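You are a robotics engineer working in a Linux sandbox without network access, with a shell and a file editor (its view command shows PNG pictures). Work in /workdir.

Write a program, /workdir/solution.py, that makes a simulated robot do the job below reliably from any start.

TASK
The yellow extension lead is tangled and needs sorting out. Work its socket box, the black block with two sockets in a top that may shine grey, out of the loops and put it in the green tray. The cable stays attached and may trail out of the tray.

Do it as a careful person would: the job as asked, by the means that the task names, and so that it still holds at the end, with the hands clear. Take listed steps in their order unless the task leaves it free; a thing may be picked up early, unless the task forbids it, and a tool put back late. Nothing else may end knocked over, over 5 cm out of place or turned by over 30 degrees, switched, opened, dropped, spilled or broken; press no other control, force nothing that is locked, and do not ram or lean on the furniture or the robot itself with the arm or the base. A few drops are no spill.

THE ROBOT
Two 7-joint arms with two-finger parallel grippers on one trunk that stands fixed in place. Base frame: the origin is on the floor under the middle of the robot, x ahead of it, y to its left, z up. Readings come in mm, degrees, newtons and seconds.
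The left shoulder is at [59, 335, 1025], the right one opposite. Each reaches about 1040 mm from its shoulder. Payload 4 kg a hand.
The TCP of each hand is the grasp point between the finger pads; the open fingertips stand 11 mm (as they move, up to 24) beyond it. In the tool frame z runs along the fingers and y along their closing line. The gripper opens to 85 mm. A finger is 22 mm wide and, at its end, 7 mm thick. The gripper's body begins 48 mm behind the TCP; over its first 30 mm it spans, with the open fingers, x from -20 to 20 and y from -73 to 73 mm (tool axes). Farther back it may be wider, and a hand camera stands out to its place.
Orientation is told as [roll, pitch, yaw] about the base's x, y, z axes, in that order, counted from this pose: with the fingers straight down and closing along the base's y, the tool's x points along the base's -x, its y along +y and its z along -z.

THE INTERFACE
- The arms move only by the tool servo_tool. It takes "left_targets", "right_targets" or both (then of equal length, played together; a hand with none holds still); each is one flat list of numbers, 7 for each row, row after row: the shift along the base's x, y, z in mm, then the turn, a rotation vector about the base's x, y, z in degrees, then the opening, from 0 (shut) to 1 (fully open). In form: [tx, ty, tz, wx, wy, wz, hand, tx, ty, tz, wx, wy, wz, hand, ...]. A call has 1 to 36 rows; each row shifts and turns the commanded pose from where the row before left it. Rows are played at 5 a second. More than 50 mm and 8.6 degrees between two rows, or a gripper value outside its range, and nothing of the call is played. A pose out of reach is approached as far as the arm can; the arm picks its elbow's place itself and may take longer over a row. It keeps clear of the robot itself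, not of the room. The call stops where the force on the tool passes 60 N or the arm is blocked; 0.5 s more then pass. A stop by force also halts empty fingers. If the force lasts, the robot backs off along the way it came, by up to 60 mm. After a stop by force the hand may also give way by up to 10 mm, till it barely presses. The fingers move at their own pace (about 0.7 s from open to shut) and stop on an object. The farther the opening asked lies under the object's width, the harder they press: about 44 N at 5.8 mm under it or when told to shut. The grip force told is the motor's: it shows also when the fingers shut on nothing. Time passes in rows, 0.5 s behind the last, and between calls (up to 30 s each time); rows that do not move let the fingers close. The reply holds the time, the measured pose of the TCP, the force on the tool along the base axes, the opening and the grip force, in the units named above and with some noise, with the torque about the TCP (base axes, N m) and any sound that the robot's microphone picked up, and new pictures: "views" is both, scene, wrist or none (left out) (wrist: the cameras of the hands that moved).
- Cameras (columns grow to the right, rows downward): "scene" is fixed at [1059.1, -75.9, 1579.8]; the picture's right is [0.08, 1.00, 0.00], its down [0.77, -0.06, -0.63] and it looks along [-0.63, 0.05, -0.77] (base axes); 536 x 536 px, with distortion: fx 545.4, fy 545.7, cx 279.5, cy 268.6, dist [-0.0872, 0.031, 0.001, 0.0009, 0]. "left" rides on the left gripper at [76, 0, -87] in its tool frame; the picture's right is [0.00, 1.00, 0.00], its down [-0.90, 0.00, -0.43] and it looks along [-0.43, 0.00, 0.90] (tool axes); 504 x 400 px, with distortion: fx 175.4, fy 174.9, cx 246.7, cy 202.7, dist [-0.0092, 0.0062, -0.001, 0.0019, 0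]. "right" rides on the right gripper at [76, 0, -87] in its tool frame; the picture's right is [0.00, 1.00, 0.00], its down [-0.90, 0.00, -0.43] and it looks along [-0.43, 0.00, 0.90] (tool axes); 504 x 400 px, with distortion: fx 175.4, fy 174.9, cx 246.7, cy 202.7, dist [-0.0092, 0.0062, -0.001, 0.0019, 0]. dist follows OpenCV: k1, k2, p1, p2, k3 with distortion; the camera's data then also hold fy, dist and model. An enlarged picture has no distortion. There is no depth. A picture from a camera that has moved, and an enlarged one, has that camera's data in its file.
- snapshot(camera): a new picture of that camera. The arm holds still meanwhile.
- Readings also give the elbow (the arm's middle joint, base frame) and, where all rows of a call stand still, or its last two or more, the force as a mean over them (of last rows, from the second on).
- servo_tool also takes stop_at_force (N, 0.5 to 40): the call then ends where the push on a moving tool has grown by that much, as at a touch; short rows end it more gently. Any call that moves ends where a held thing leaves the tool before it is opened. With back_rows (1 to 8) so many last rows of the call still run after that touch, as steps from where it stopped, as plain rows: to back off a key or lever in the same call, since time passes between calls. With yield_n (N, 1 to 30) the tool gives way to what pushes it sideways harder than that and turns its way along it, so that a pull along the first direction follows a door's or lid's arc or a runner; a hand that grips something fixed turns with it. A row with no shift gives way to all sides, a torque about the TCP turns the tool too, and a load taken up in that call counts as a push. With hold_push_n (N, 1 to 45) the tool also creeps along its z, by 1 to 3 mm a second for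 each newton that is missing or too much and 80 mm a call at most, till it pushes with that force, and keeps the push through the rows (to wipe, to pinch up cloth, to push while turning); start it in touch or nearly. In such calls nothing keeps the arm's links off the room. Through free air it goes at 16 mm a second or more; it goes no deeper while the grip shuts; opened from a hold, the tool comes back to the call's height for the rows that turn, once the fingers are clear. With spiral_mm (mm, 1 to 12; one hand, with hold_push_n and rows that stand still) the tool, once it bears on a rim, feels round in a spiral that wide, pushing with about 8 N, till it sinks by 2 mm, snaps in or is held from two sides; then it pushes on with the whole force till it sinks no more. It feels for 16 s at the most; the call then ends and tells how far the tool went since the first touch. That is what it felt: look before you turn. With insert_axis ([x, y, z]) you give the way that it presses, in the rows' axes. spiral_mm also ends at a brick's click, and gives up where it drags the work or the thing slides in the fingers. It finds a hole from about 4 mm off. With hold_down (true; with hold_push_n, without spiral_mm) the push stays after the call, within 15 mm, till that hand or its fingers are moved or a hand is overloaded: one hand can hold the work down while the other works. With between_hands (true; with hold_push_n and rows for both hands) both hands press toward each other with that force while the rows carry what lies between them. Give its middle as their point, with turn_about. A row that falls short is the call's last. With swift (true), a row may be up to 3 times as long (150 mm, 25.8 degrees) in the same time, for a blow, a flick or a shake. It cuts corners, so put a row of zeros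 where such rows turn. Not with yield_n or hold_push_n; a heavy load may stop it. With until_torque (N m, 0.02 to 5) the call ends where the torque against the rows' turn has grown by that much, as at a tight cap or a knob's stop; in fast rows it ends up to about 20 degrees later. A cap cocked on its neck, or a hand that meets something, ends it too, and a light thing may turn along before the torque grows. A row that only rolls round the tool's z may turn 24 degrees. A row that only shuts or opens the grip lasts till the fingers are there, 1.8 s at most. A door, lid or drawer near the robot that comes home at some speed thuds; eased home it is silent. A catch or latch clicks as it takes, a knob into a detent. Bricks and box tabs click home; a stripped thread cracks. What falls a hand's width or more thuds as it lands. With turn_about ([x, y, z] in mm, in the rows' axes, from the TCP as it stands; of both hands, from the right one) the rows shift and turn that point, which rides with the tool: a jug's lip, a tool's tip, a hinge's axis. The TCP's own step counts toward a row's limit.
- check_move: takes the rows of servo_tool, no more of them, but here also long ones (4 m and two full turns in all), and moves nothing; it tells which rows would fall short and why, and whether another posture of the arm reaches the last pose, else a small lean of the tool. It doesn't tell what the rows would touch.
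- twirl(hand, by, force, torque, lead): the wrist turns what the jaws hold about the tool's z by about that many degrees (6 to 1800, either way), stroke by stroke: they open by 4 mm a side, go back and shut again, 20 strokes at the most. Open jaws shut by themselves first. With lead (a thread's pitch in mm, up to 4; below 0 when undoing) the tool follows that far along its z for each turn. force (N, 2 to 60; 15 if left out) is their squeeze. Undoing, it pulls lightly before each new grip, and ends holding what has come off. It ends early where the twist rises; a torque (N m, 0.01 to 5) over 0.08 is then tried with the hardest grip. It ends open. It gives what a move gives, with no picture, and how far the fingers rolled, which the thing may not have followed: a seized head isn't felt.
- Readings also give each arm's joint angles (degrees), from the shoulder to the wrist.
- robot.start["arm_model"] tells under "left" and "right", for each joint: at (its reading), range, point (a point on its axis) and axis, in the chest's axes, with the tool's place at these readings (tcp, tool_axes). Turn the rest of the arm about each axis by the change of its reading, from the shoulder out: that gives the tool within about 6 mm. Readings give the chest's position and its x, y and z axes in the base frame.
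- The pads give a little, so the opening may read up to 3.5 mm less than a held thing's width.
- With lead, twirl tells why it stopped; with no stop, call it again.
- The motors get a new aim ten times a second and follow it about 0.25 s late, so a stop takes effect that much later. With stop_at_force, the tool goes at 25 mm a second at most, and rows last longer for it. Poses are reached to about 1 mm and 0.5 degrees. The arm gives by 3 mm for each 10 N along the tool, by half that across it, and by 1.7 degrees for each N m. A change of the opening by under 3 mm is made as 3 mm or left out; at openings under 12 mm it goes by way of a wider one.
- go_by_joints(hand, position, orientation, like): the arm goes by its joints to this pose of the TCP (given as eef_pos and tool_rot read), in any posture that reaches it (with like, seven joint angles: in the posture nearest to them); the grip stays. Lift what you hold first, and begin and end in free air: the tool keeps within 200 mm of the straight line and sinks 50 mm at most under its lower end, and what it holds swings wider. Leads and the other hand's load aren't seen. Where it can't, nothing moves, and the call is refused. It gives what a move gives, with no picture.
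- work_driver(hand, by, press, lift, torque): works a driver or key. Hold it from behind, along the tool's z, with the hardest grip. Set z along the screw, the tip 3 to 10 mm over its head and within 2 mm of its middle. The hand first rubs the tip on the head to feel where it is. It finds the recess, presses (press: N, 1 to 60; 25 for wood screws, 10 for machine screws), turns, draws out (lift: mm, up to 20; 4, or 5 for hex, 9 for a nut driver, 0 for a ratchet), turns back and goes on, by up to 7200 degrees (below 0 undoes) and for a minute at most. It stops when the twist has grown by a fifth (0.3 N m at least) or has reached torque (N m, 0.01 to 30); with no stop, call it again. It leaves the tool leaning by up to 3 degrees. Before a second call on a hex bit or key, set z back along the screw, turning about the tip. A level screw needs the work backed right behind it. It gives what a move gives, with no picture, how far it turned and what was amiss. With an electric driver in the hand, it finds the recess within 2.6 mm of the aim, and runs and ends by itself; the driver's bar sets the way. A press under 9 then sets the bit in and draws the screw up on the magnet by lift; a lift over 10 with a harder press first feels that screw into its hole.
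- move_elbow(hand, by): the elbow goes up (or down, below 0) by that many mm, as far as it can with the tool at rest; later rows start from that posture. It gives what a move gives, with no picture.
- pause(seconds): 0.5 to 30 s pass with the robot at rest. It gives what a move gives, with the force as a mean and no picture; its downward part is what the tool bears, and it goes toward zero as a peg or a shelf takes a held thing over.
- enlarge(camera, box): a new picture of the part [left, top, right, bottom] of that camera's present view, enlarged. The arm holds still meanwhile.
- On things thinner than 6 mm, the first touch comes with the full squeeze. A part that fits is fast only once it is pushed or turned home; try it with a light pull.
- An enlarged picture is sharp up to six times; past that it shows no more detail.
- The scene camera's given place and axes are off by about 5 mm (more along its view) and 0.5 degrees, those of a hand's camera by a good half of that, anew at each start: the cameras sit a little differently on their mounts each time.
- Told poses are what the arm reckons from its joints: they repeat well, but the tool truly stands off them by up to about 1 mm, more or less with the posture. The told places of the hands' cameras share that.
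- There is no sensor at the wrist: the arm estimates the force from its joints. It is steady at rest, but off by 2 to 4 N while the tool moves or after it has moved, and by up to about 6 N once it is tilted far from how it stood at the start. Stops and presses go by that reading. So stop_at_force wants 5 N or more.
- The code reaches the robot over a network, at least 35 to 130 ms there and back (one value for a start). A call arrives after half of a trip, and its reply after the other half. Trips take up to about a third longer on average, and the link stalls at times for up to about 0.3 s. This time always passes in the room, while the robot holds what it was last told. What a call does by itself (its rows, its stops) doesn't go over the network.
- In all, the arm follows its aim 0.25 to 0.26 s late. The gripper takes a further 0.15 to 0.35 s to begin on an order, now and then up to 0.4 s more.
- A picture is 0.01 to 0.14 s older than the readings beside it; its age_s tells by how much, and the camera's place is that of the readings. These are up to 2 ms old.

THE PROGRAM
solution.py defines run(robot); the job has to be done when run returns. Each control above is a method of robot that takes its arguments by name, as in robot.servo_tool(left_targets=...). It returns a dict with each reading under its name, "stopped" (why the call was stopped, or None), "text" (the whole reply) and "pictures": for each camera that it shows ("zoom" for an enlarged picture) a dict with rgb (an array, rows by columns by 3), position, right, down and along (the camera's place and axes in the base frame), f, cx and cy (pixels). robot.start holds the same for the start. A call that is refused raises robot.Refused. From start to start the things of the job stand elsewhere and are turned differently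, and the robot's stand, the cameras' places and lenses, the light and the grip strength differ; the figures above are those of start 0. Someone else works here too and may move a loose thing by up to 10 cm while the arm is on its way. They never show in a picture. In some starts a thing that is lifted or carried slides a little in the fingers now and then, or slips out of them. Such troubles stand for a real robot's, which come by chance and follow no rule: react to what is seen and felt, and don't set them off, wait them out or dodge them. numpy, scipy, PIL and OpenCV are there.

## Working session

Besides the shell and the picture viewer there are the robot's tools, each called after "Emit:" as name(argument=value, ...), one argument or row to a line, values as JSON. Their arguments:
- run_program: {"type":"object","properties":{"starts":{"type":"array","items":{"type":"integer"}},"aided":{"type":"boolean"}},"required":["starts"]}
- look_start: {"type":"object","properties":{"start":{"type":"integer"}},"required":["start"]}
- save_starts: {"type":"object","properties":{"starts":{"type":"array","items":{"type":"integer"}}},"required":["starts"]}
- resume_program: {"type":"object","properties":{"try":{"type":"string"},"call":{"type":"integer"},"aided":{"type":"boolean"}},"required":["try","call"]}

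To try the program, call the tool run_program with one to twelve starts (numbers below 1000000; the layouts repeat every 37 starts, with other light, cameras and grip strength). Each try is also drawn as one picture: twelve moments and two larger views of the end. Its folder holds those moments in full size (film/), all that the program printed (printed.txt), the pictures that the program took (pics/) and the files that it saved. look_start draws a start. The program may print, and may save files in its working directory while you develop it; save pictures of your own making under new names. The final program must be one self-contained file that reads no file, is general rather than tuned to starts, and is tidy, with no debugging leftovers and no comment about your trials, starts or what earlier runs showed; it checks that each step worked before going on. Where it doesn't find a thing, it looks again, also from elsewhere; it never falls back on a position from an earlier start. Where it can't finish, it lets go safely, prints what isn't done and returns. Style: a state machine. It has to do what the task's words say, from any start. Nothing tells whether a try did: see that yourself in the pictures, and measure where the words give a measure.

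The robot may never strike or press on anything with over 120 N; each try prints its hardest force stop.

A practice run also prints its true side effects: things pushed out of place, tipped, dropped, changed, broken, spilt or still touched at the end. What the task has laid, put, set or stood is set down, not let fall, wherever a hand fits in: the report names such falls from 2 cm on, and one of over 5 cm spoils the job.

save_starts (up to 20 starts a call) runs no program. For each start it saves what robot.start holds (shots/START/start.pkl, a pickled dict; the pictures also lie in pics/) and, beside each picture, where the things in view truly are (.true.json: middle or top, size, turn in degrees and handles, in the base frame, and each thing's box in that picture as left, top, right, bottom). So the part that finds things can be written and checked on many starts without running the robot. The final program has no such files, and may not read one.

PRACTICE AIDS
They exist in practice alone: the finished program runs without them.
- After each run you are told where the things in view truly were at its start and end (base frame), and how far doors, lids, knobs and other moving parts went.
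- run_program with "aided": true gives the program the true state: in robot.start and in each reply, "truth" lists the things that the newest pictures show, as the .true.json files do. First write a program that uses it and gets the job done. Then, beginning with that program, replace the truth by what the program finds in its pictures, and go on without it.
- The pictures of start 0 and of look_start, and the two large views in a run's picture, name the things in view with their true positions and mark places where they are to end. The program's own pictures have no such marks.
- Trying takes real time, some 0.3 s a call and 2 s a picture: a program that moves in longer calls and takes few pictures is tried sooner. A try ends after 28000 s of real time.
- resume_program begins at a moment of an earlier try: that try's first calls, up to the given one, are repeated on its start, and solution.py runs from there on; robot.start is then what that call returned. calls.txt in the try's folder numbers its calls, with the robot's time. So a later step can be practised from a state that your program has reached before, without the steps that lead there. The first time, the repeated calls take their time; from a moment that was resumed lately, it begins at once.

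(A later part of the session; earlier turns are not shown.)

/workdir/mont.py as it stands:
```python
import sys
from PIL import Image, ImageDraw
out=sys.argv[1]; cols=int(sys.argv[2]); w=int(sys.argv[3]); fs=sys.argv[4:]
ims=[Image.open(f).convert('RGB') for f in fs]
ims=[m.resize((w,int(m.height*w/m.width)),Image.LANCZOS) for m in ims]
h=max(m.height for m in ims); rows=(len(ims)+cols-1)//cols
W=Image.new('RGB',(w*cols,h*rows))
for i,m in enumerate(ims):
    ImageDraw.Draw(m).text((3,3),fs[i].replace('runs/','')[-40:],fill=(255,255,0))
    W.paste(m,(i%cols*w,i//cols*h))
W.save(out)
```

View /workdir/pics/m.png

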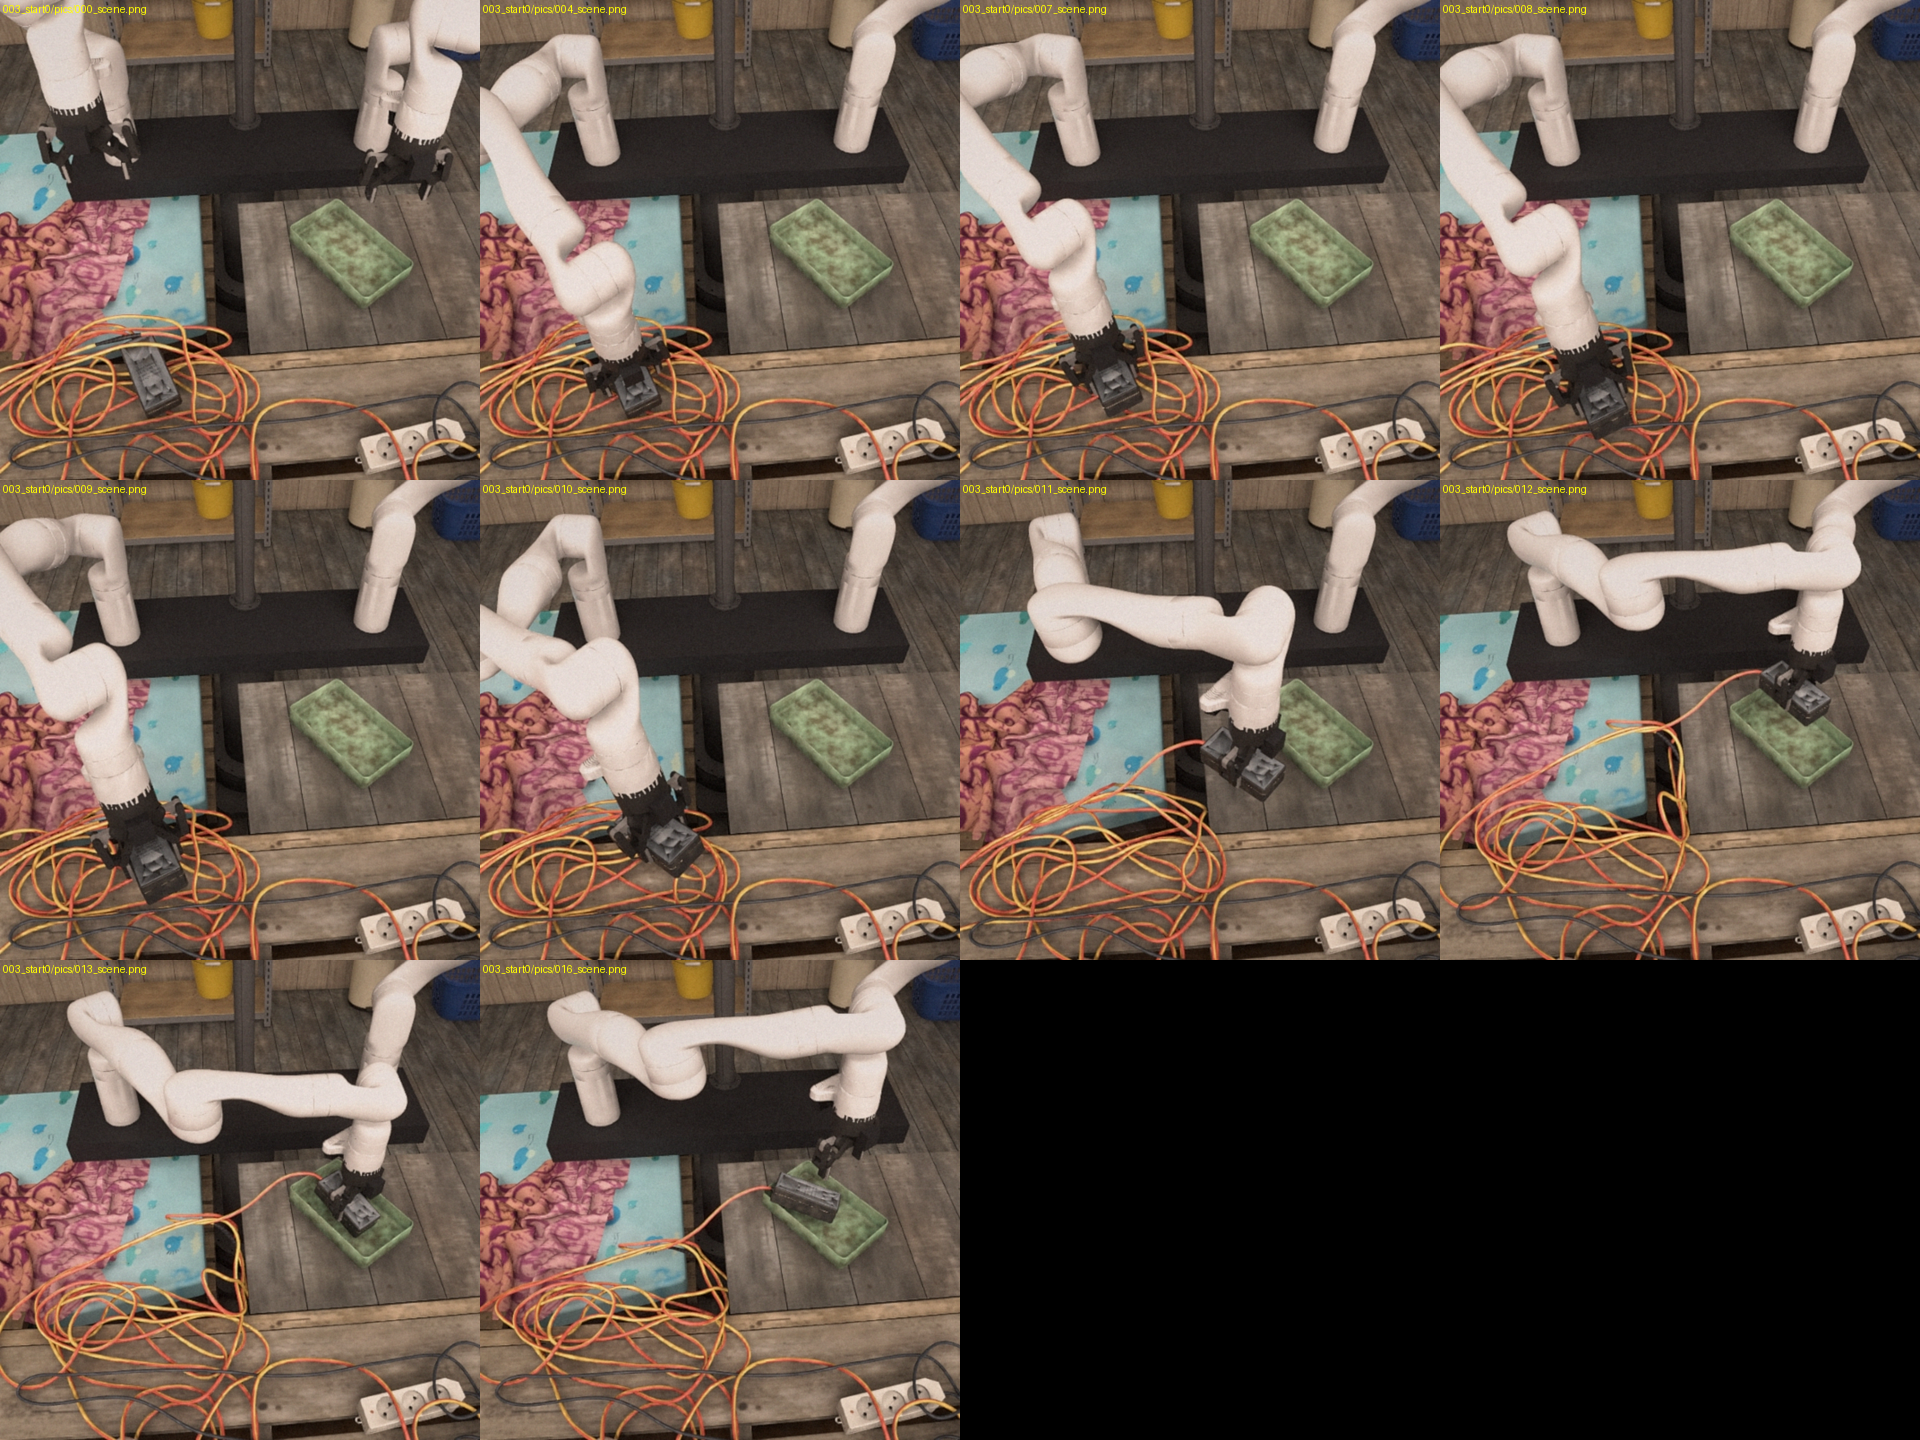

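View /workdir/runs/003_start0/film.png

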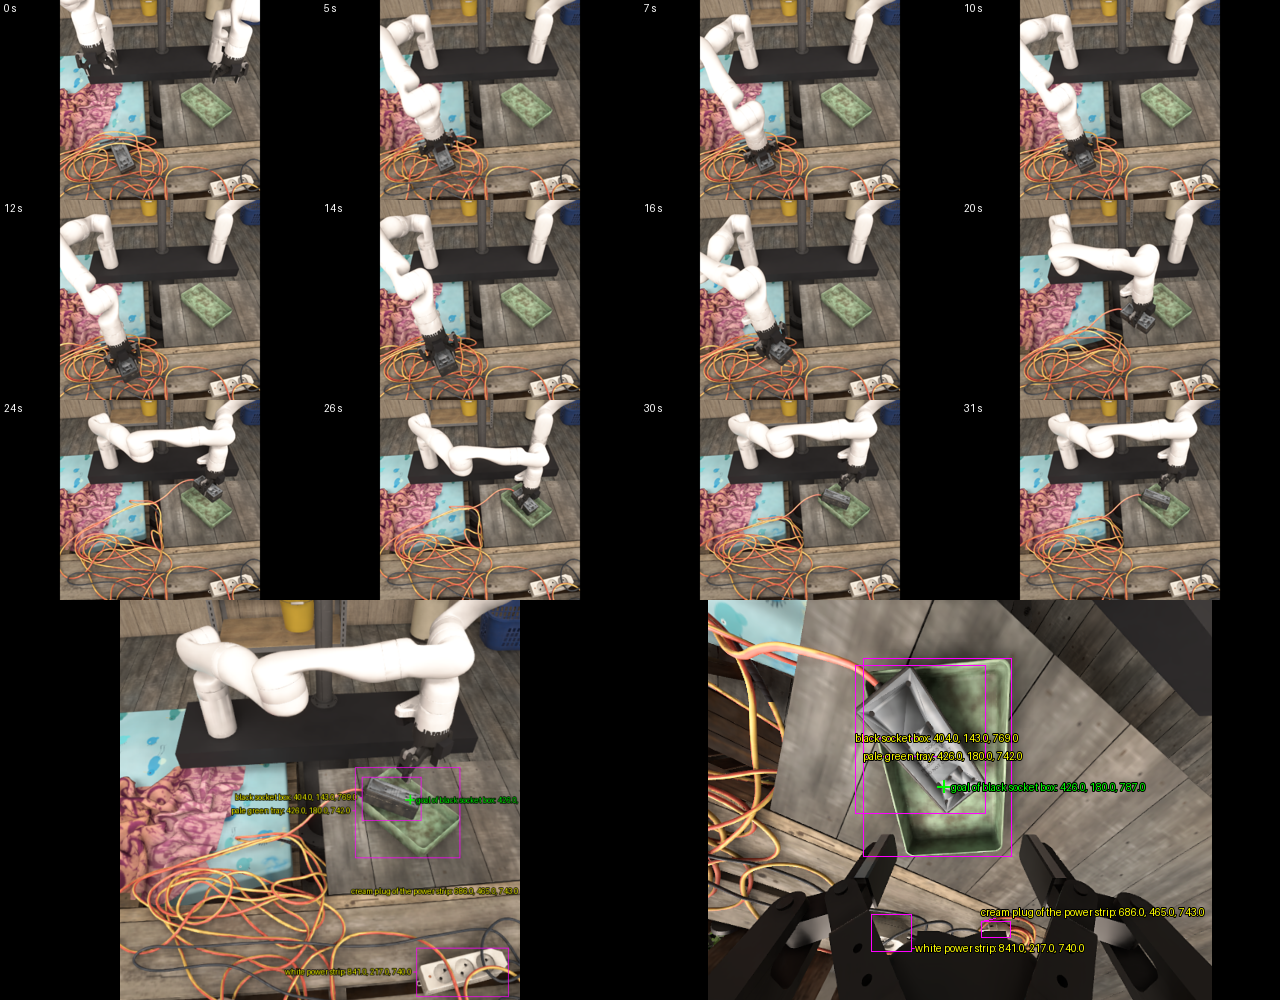

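```bash
cd /workdir; cat > exp_head.py <<'E'
import numpy as np, pickle, time, cv2
from scipy.spatial.transform import Rotation as Rot
class X:
    def __init__(s,robot):
        s.robot=robot; s.last=robot.start; s.T={}; s.note(s.last,'right')
        s.grip={h:(1.0 if s.last[h+'_finger_force']<5 else 0.0) for h in('left','right')}
    def note(s,r,hand):
        s.last=r
        print(r['clock'],hand,r['stopped'],[r[hand+k] for k in ('_eef_pos','_tool_rot','_ft_force','_finger_gap','_finger_force','_joint angles')])
        for l in r['text'].split('\n'):
            if 'reach' in l or 'sound' in l: print(l)
        for t in r.get('truth',[]):
            o=s.T.get(t['name'])
            if o is None or any(o.get(k)!=t.get(k) for k in('centre','yaw','tilt')): print('    ',t['name'],t['centre'],t.get('yaw'),t.get('tilt'))
            s.T[t['name']]=t
    def move(s,hand,pos,rpy,grip=None,step=45,**kw):
        if grip is None: grip=s.grip[hand]
        s.grip[hand]=grip
        p0=np.array(s.last[hand+'_eef_pos']); R0=Rot.from_euler('xyz',s.last[hand+'_tool_rot'],degrees=True)
        R=rpy if isinstance(rpy,Rot) else Rot.from_euler('xyz',rpy,degrees=True)
        w=(R*R0.inv()).as_rotvec(degrees=True)
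        d=np.array(pos)-p0
        n=min(36,int(max(np.linalg.norm(d)/step,np.linalg.norm(w)/8))+1)
        r=s.robot.servo_tool(**{hand+'_targets':[float(x) for x in list(d/n)+list(w/n)+[grip]]*n},**kw)
        s.note(r,hand); return r
    def jaw(s,hand,g,**kw):
        s.grip[hand]=g
        r=s.robot.servo_tool(**{hand+'_targets':[0,0,0,0,0,0,g]*2},**kw); s.note(r,hand); return r
    def wait(s,hand,n=15,**kw):
        r=s.robot.servo_tool(**{hand+'_targets':[0,0,0,0,0,0,s.grip[hand]]*n},**kw); s.note(r,hand); return r
E
cat exp_head.py - > solution.py <<'E'
def run(robot):
    x=X(robot)
    c=np.array(x.T['black socket box']['centre'])
    out=[]
    for dy in (-60,-160):
        x.move('right',c+[-90,dy,250],[0,10,0],views='wrist')
        for a in range(3):
            for b in range(2):
                l=150+a*70+(50 if dy<-100 else 0); t=150+b*70
                out.append(robot.enlarge(camera='right',box=[l-3,t-3,l+73,t+73])['pictures']['zoom'])
    pickle.dump(out,open('zooms.pkl','wb'))
E
```

```text
(no output)
```

Emit:
run_program(
  starts=[0],
  aided=true,
)

```text
start 0: the program ran to its end; ended at 3 s after 14 calls; force stops 0; side effects: none; picture: runs/004_start0/film.png
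truly, at the start (base frame, mm): black socket box middle [683.0, -224.0, 754.0], turned -157.0 degrees; pale green tray middle [424.0, 194.0, 742.0], turned -148.0 degrees; cream plug of the power strip middle [686.0, 465.0, 743.0], turned -139.0 degrees; long orange lead middle [722.0, -283.0, 730.0]; white power strip middle [841.0, 217.0, 740.0], turned -82.0 degrees; grey and orange lead of the power strip middle [845.0, 282.0, 735.0]
truly, at the end (base frame, mm): black socket box middle [683.0, -224.0, 754.0], turned -157.0 degrees; pale green tray middle [424.0, 194.0, 742.0], turned -148.0 degrees; long orange lead middle [722.0, -283.0, 730.0]; cream plug of the power strip middle [686.0, 465.0, 743.0], turned -139.0 degrees; white plug of the long lead middle [880.0, -246.0, 745.0], turned -28.0 degrees; white power strip middle [841.0, 217.0, 740.0], turned -82.0 degrees; grey and orange lead of the power strip middle [845.0, 282.0, 735.0]
0.0 right None [[471.5, -271.1, 1053.1], [0.0, 0.0, -0.1], [0.0, 0.0, 0.0], 85.1, 0.1, [-37.8, 34.8, -79.5, 86.1, 34.2, 87.2, 138.7]]
     black socket box [683.0, -224.0, 754.0] -157.0 178
     pale green tray [424.0, 194.0, 742.0] -148.0 0
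     cream plug of the power strip [686.0, 465.0, 743.0] -139.0 92
     long orange lead [722.0, -283.0, 730.0] None None
     white power strip [841.0, 217.0, 740.0] -82.0 0
     grey and orange lead of the power strip [845.0, 282.0, 735.0] None None
1.2 right None [[592.9, -283.2, 1004.0], [0.1, 10.2, 0.3], [1.3, 1.0, 1.6], 85.1, 0.1, [-17.8, 53.8, -65.4, 53.5, 42.2, 103.5, 150.1]]
     white plug of the long lead [880.0, -246.0, 745.0] -28.0 90
2.7 right None [[592.6, -384.6, 1003.7], [0.1, 9.8, -0.1], [0.4, -0.2, 0.2], 85.1, 0.1, [-28.1, 53.9, -66.4, 53.9, 44.4, 104.0, 159.3]]
```

```bash
cd /workdir; ls runs/004_start0; python3 - <<'E'
import pickle,numpy as np,cv2
Z=pickle.load(open('runs/004_start0/zooms.pkl','rb'))
xs=np.arange(480,980,0.35); ys=np.arange(-600,0,0.35)
P=np.stack(list(np.meshgrid(xs,ys,indexing='ij'))+[np.full((len(xs),len(ys)),740.)],-1)
for k in (0,1):
    out=np.zeros(P.shape,np.uint8)
    for z in Z[6*k:6*k+6]:
        d=P-z['position']; w=d@z['along']
        u=(z['f']*(d@z['right'])/w+z['cx']).astype('f4'); v=(z['f']*(d@z['down'])/w+z['cy']).astype('f4')
        im=cv2.remap(z['rgb'],u,v,cv2.INTER_CUBIC); h,wd=z['rgb'].shape[:2]
        m=(u>1)&(u<wd-2)&(v>1)&(v<h-2); out[m]=im[m]
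    cv2.imwrite(f'pics/mos{k}.png',out[...,::-1])
E
```

```text
calls.txt
film
film.png
pics
printed.txt
solution.py
zooms.pkl
```

View /workdir/pics/mos1.png

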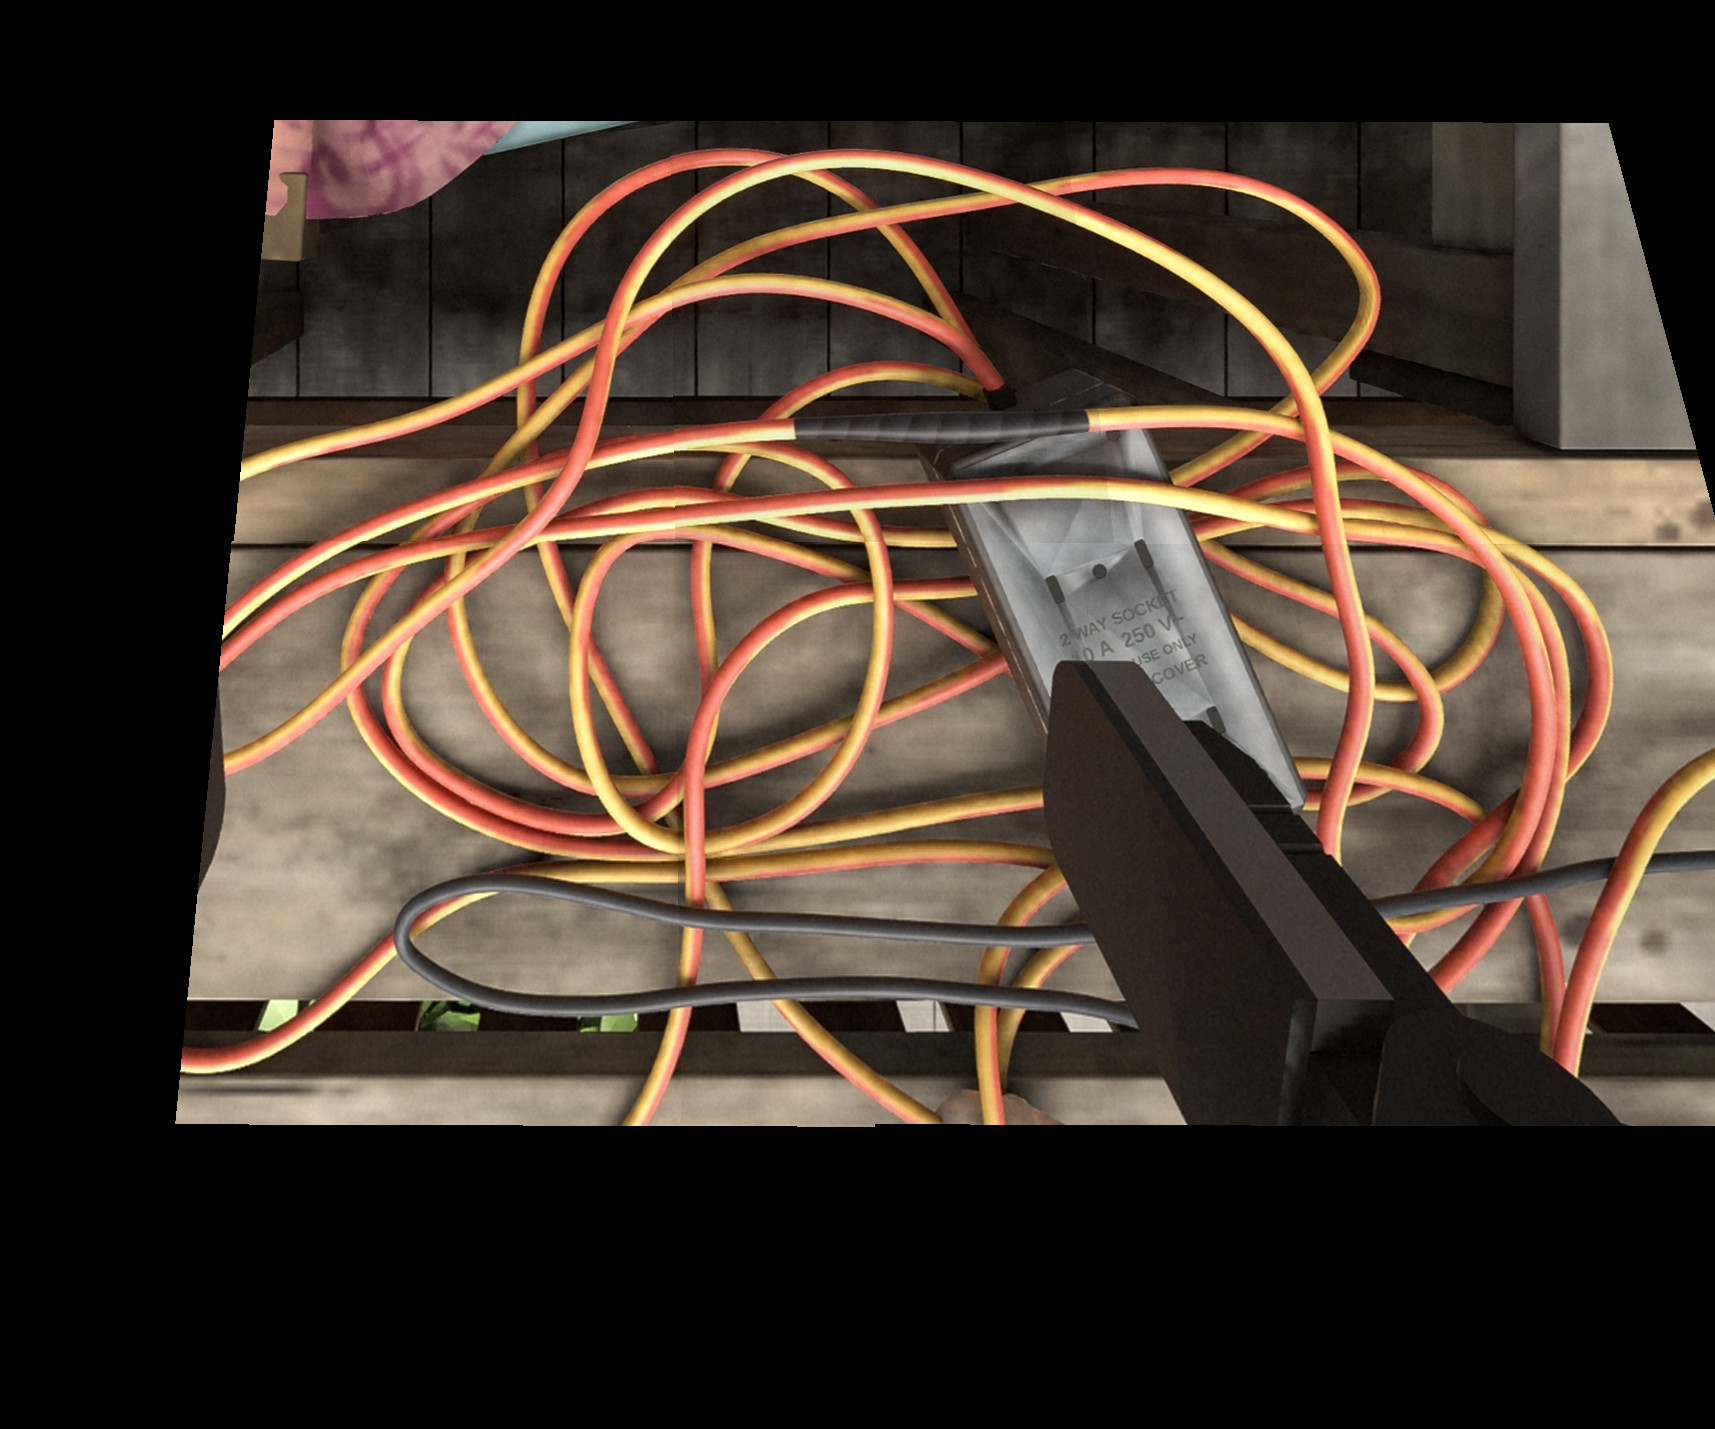

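```bash
cd /workdir; cat >> exp_head.py <<'E'
def ori(head,lean=0,flip=True):
    # heading of box nose; lean>0: wrist leans toward the cable end
    return Rot.from_euler('z',head,degrees=True)*Rot.from_euler('y',-lean,degrees=True)*Rot.from_euler('z',180 if flip else 0,degrees=True)
def U(a): return np.array([np.cos(np.radians(a)),np.sin(np.radians(a)),0])
E
cat exp_head.py - > solution.py <<'E'
def run(robot):
    x=X(robot)
    c=np.array(x.T['black socket box']['centre'])
    u=U(23); g=c+u*12+[0,0,6]
    x.move('left',[420,600,1150],[-40,0,-30])
    x.move('right',g+[-60,0,140],[0,0,-70])
    x.move('right',g+[0,0,80],ori(23,35))
    x.move('right',g,ori(23,35),step=15)
    x.jaw('right',0,views='both')
    x.move('right',g+u*10+[0,0,20],ori(23,45),step=8)
    x.move('right',g+u*60+[0,0,45],ori(23,50),step=8,views='both')
    x.move('right',g+u*40+[0,40,90],ori(60,50),step=10,views='both')
    x.move('right',g+[-30,150,90],ori(100,40),step=15,views='both')
    x.move('right',[640,60,830],ori(100,35),step=15,views='scene')
    x.move('right',[580,180,830],ori(100,35),step=15,views='scene')
    x.move('right',[540,300,830],ori(90,35),step=15,views='scene')
    x.move('right',[500,420,830],ori(80,45),step=15,views='scene')
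    x.move('right',[450,510,850],ori(70,60),step=15,views='scene')
    x.move('right',[520,380,830],ori(80,40),step=15,views='scene')
    x.move('right',[580,250,800],ori(90,35),step=15,views='scene')
    x.move('right',[600,220,747],ori(90,33),step=10,views='scene')
    x.jaw('right',1)
    x.move('right',[590,180,900],ori(90,33),step=15,views='both')
    x.wait('right',25,views='both')
E
```

```text
(no output)
```

Emit:
run_program(
  starts=[3],
  aided=true,
)

```text
start 3: the program ran to its end; ended at 48 s after 20 calls; force stops 0; side effects: none; picture: runs/005_start3/film.png
truly, at the start (base frame, mm): black socket box middle [733.0, -224.0, 754.0], turned -157.0 degrees; pale green tray middle [474.0, 431.0, 742.0], turned -73.0 degrees; cream plug of the power strip middle [736.0, 465.0, 743.0], turned -139.0 degrees; long orange lead middle [772.0, -283.0, 730.0]
truly, at the end (base frame, mm): black socket box middle [602.0, 245.0, 740.0], turned -102.0 degrees; pale green tray middle [474.0, 432.0, 742.0], turned -73.0 degrees; white power strip middle [891.0, 217.0, 740.0], turned -82.0 degrees; grey and orange lead of the power strip middle [879.0, 289.0, 735.0]; cream plug of the power strip middle [736.0, 465.0, 743.0], turned -139.0 degrees; long orange lead middle [639.0, -132.0, 695.0]
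ack socket box [643.0, 46.0, 816.0] -80.0 171
     grey and orange lead of the power strip [895.0, 282.0, 734.0] None None
     long orange lead [775.0, -258.0, 728.0] None None
23.6 right None [[579.7, 179.7, 829.3], [0.2, 34.9, -80.1], [-2.4, -2.3, -2.8], 65.9, 44.6, [13.2, 70.1, -51.4, 56.5, 19.5, 49.8, 59.0]]
     black socket box [582.0, 166.0, 815.0] -80.0 171
26.0 right None [[540.0, 300.8, 830.8], [-0.3, 34.7, -90.0], [-1.7, -4.9, -1.4], 65.9, 44.8, [29.2, 69.6, -42.9, 50.0, 19.1, 43.5, 40.4]]
     black socket box [540.0, 284.0, 817.0] -90.0 174
28.4 right None [[500.2, 419.1, 828.8], [0.3, 45.1, -99.4], [-1.2, -3.6, -3.6], 65.9, 44.3, [41.1, 71.7, -35.7, 48.8, 18.0, 24.6, 25.0]]
     black socket box [498.0, 406.0, 812.0] -100.0 164
     grey and orange lead of the power strip [890.0, 284.0, 734.0] None None
30.6 right None [[449.8, 509.9, 851.6], [0.2, 59.8, -109.8], [0.0, -3.0, -4.2], 65.9, 44.5, [58.3, 70.1, -12.7, 52.4, 10.0, -1.1, 4.1]]
     black socket box [447.0, 501.0, 832.0] -110.0 151
     pale green tray [474.0, 432.0, 742.0] -73.0 0
33.2 right None [[519.8, 381.6, 828.8], [-0.9, 40.5, -101.1], [0.5, 0.3, -1.2], 65.9, 44.5, [38.6, 69.9, -35.0, 49.0, 17.3, 30.7, 25.3]]
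     black socket box [517.0, 366.0, 814.0] -100.0 170
     grey and orange lead of the power strip [878.0, 290.0, 735.0] None None
35.8 right None [[578.8, 249.5, 799.3], [0.1, 34.6, -90.0], [-1.7, -0.1, -2.5], 65.9, 45.0, [22.6, 72.0, -44.9, 52.6, 20.1, 41.8, 45.6]]
     black socket box [578.0, 232.0, 786.0] -90.0 176
     grey and orange lead of the power strip [879.0, 290.0, 735.0] None None
     long orange lead [639.0, -136.0, 698.0] None None
37.7 right None [[601.4, 221.1, 752.5], [0.0, 32.5, -90.1], [-2.0, -0.8, 3.9], 65.9, 44.6, [21.0, 76.2, -44.0, 50.2, 20.8, 42.6, 49.1]]
     black socket box [601.0, 203.0, 741.0] -90.0 180
     long orange lead [638.0, -134.0, 697.0] None None
39.7 right None [[601.6, 220.8, 752.1], [0.1, 32.2, -90.1], [-0.7, -0.2, -0.7], 85.1, 0.1, [21.1, 76.1, -43.7, 50.1, 20.9, 42.7, 48.9]]
     black socket box [602.0, 245.0, 740.0] -102.0 180
     grey and orange lead of the power strip [879.0, 289.0, 735.0] None None
     long orange lead [639.0, -132.0, 695.0] None None
42.6 right None [[588.5, 178.8, 895.1], [0.4, 33.7, -89.5], [0.2, 0.2, -1.0], 85.1, 0.0, [14.4, 61.4, -47.4, 58.7, 17.2, 49.0, 47.5]]
48.2 right None [[588.6, 179.0, 895.1], [0.4, 33.7, -89.4], [0.4, 0.2, -0.9], 85.1, 0.1, [14.5, 61.5, -47.4, 58.7, 17.2, 48.9, 47.5]]
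```

```bash
cd /workdir; head -36 runs/005_start3/printed.txt; python3 mont.py pics/m.png 4 500 $(ls runs/005_start3/pics/*scene.png | sed -n '3,14p');python3 mont.py pics/m2.png 3 600 $(ls runs/005_start3/pics/*right.png | tail -6)
```

```text
0.0 right None [[523.4, -146.4, 1017.2], [0.3, 0.0, 0.0], [0.0, 0.0, 0.0], 85.1, 0.2, [-1.6, 32.6, -40.3, 75.1, 20.6, 79.4, 142.1]]
     black socket box [733.0, -224.0, 754.0] -157.0 178
     pale green tray [474.0, 431.0, 742.0] -73.0 0
     cream plug of the power strip [736.0, 465.0, 743.0] -139.0 92
     long orange lead [772.0, -283.0, 730.0] None None
2.0 left None [[463.6, 471.6, 1097.7], [-24.7, 2.4, -18.2], [-0.8, 1.5, -0.2], 85.1, 0.1, [-58.6, 59.5, -102.6, 60.4, 40.1, 117.5, 175.3]]
left hand out of reach, approached as far as the arm can: row 6 (row 6: joint 6, 7 at its end (1 is at the shoulder); short by 21.0 mm and 3.0 degrees)
4.4 right None [[683.8, -219.0, 899.6], [-0.1, 0.0, -70.0], [0.1, -0.8, 1.6], 85.1, 0.0, [2.6, 53.1, -19.2, 52.2, 15.6, 76.8, 91.9]]
     white plug of the long lead [930.0, -246.0, 745.0] -28.0 90
7.4 right None [[743.5, -220.0, 839.5], [0.0, 34.8, -157.2], [-1.0, -0.1, -1.0], 85.1, 0.1, [-2.1, 46.7, -11.0, 89.3, -15.3, 12.0, 33.7]]
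     roll of black tape [1105.0, -86.0, 705.0] -90.0 0
     piece of coconut husk [1105.0, -381.0, 704.0] -90.0 0
9.2 right None [[744.6, -218.5, 760.4], [-0.1, 35.3, -157.0], [-0.8, -0.7, -1.1], 85.1, 0.0, [-4.7, 55.7, -15.3, 90.4, -13.7, 1.8, 36.2]]
11.0 right None [[744.7, -218.7, 761.2], [-0.1, 35.4, -157.1], [-0.5, 0.9, 1.0], 65.9, 45.3, [-4.8, 55.6, -15.3, 90.4, -13.6, 1.8, 36.2]]
     black socket box [733.0, -224.0, 754.0] -156.0 178
12.3 right None [[752.8, -215.6, 779.5], [0.2, 44.9, -156.7], [-2.2, 1.5, -1.7], 65.9, 46.1, [-13.1, 57.8, -26.6, 96.4, -8.4, -12.5, 38.7]]
     black socket box [742.0, -220.0, 770.0] -156.0 169
     long orange lead [773.0, -283.0, 731.0] None None
14.5 right None [[799.4, -195.1, 805.1], [0.0, 50.0, -157.1], [-1.5, -0.9, -1.4], 65.9, 45.4, [-11.9, 59.7, -28.3, 89.7, -7.5, -12.5, 38.1]]
     black socket box [790.0, -199.0, 795.0] -156.0 164
     long orange lead [772.0, -282.0, 728.0] None None
     white power strip [891.0, 217.0, 740.0] -82.0 0
16.3 right None [[780.6, -164.2, 850.2], [-0.3, 50.1, -120.5], [-0.7, -1.2, -2.0], 65.9, 45.7, [-27.3, 71.6, -56.4, 69.3, 10.5, 30.7, 63.8]]
     black socket box [775.0, -173.0, 840.0] -120.0 164
     long orange lead [773.0, -283.0, 729.0] None None
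18.5 right None [[714.0, -69.8, 850.9], [-0.1, 39.6, -79.7], [-2.2, -2.5, -1.9], 65.9, 44.4, [-7.4, 77.0, -58.0, 36.8, 16.6, 76.0, 84.7]]
     black socket box [716.0, -82.0, 838.0] -80.0 169
     long orange lead [776.0, -273.0, 730.0] None None
     grey and orange lead of the power strip [895.0, 282.0, 735.0] None None
21.3 right None [[640.9, 60.5, 829.6], [0.6, 35.5, -79.6], [-2.1, -1.3, -1.9], 65.9, 44.2, [0.8, 71.2, -53.6, 55.6, 17.9, 56.6, 70.8]]
     black socket box [643.0, 46.0, 816.0] -80.0 171
     grey and orange lead of the power strip [895.0, 282.0, 734.0] None None
     long orange lead [775.0, -258.0, 728.0] None None
23.6 right None [[579.7, 179.7, 829.3], [0.2, 34.9, -80.1], [-2.4, -2.3, -2.8], 65.9, 44.6, [13.2, 70.1, -51.4, 56.5, 19.5, 49.8, 59.0]]
     black socket box [582.0, 166.0, 815.0] -80.0 171
26.0 right None [[540.0, 300.8, 830.8], [-0.3, 34.7, -90.0], [-1.7, -4.9, -1.4], 65.9, 44.8, [29.2, 69.6, -42.9, 50.0, 19.1, 43.5, 40.4]]
```

View /workdir/pics/m.png

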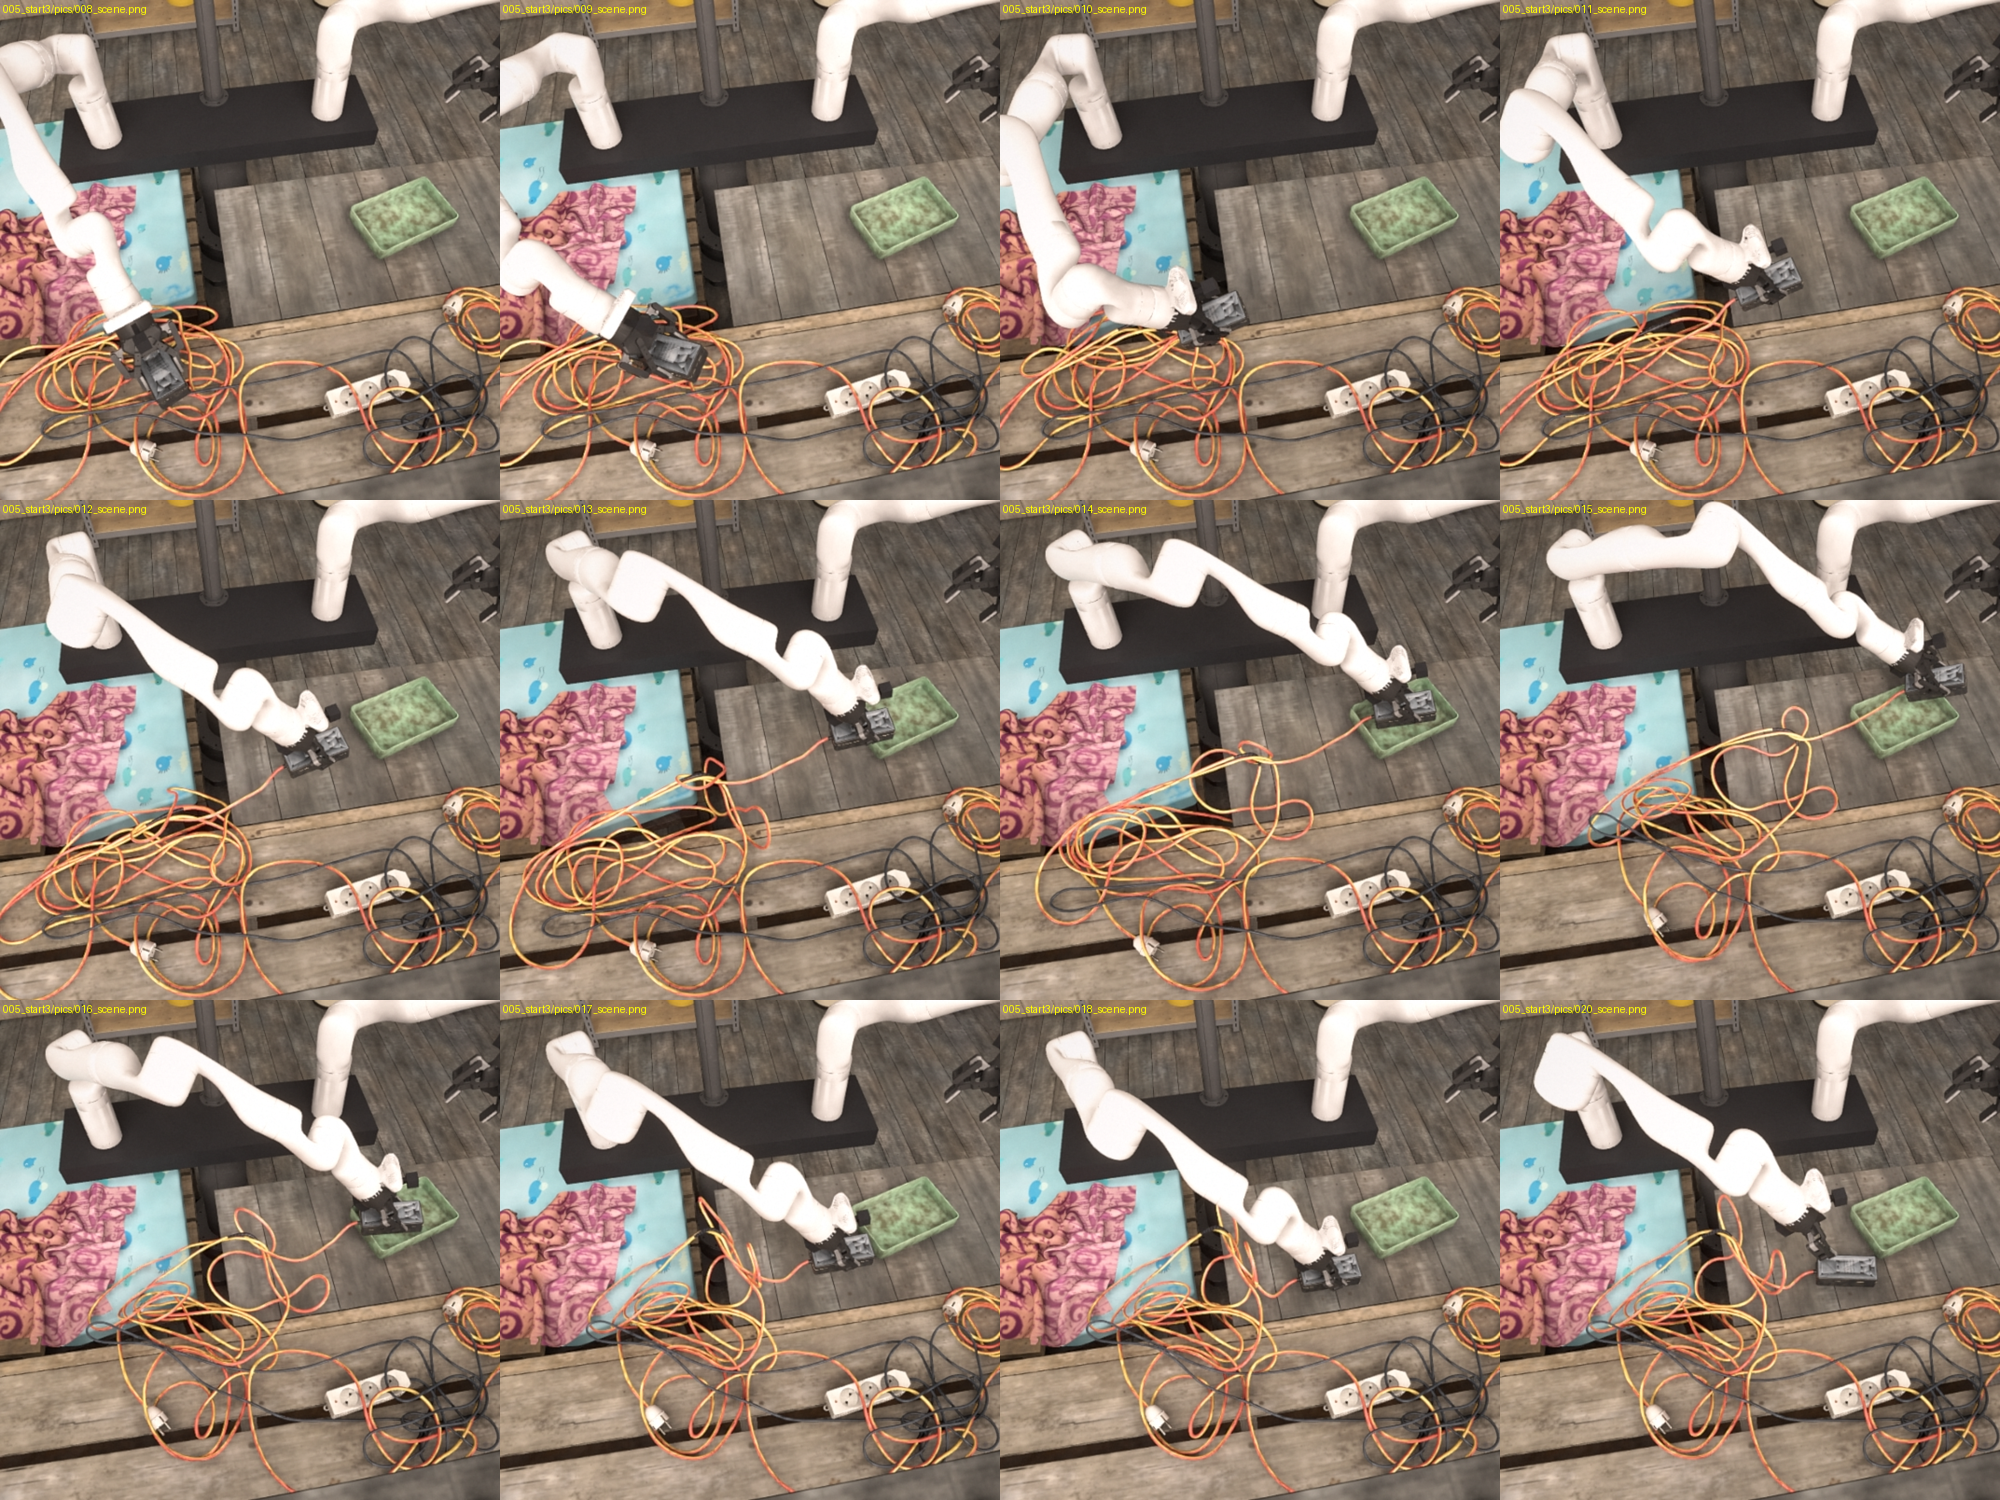

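View /workdir/pics/m2.png

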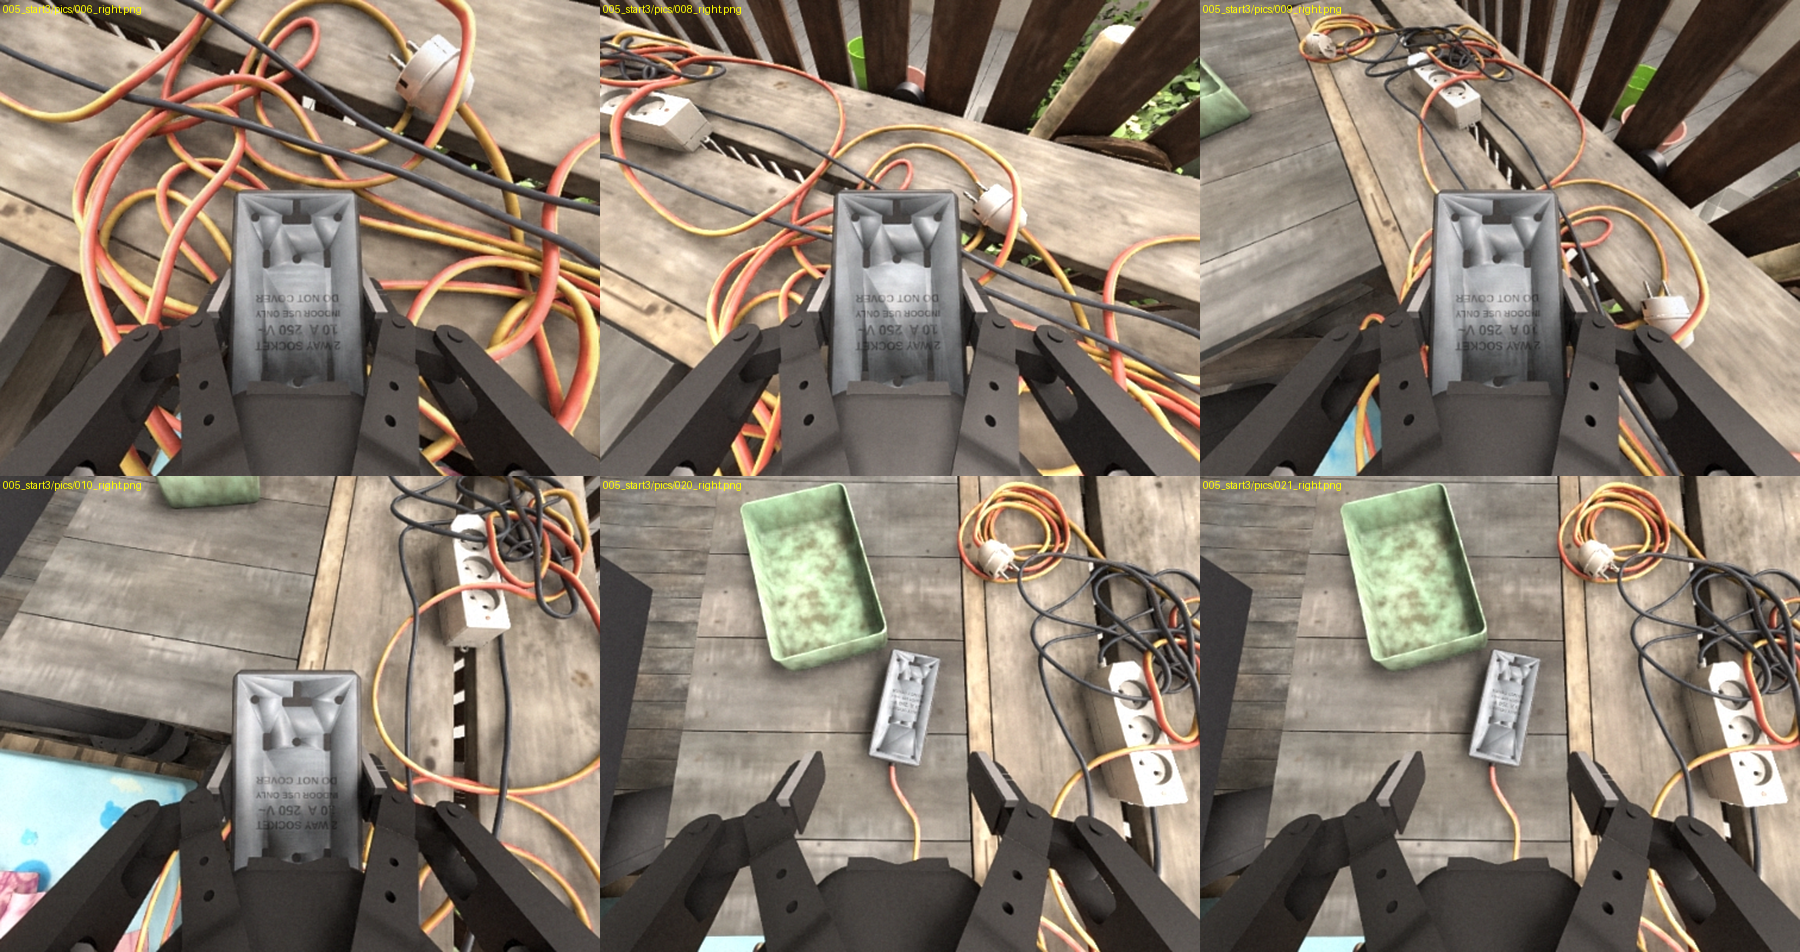

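```bash
cd /workdir; cat exp_head.py - > solution.py <<'E'
def run(robot):
    x=X(robot)
    c=np.array(x.T['black socket box']['centre'])
    u=U(23); g=c+[0,0,10]
    x.move('left',[420,520,1100],[0,0,-30])
    x.move('right',g+[-60,0,140],[0,0,-70])
    x.move('right',g-u*70+[0,0,110],ori(23,25),views='wrist')
    x.move('right',g-u*108+[0,0,60],ori(23,25),views='wrist')
    x.move('right',g-u*108,ori(23,25),step=10,views='both')
    x.move('right',g-u*55,ori(23,25),step=8,views='wrist')
    x.move('right',g-u*0,ori(23,30),step=8,views='wrist')
    x.move('right',g-[0,0,4],ori(23,30),step=8)
    x.jaw('right',0,views='both')
    x.move('right',g-u*10+[0,0,30],ori(23,10),step=8,views='both')
    x.move('right',g-u*35+[0,0,65],ori(23,-15),step=8,views='both')
    x.move('right',g-u*50+[0,0,110],ori(23,-20),step=8,views='both')
    x.move('right',g-u*30+[0,0,120],ori(23,30),step=8,views='both')
    x.move('right',g+[0,60,100],ori(70,30),step=15,views='scene')
    x.move('right',g+[-30,150,90],ori(100,30),step=15,views='scene')
    x.move('right',[640,60,830],ori(100,30),step=15,views='scene')
    x.move('right',[580,180,830],ori(100,30),step=15,views='scene')
    x.move('right',[540,300,830],ori(90,35),step=15,views='scene')
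    x.move('right',[500,420,830],ori(80,45),step=15,views='scene')
    x.move('right',[450,510,850],ori(70,60),step=15,views='scene')
    x.move('right',[500,420,830],ori(80,45),step=15,views='scene')
E
```

```text
(no output)
```

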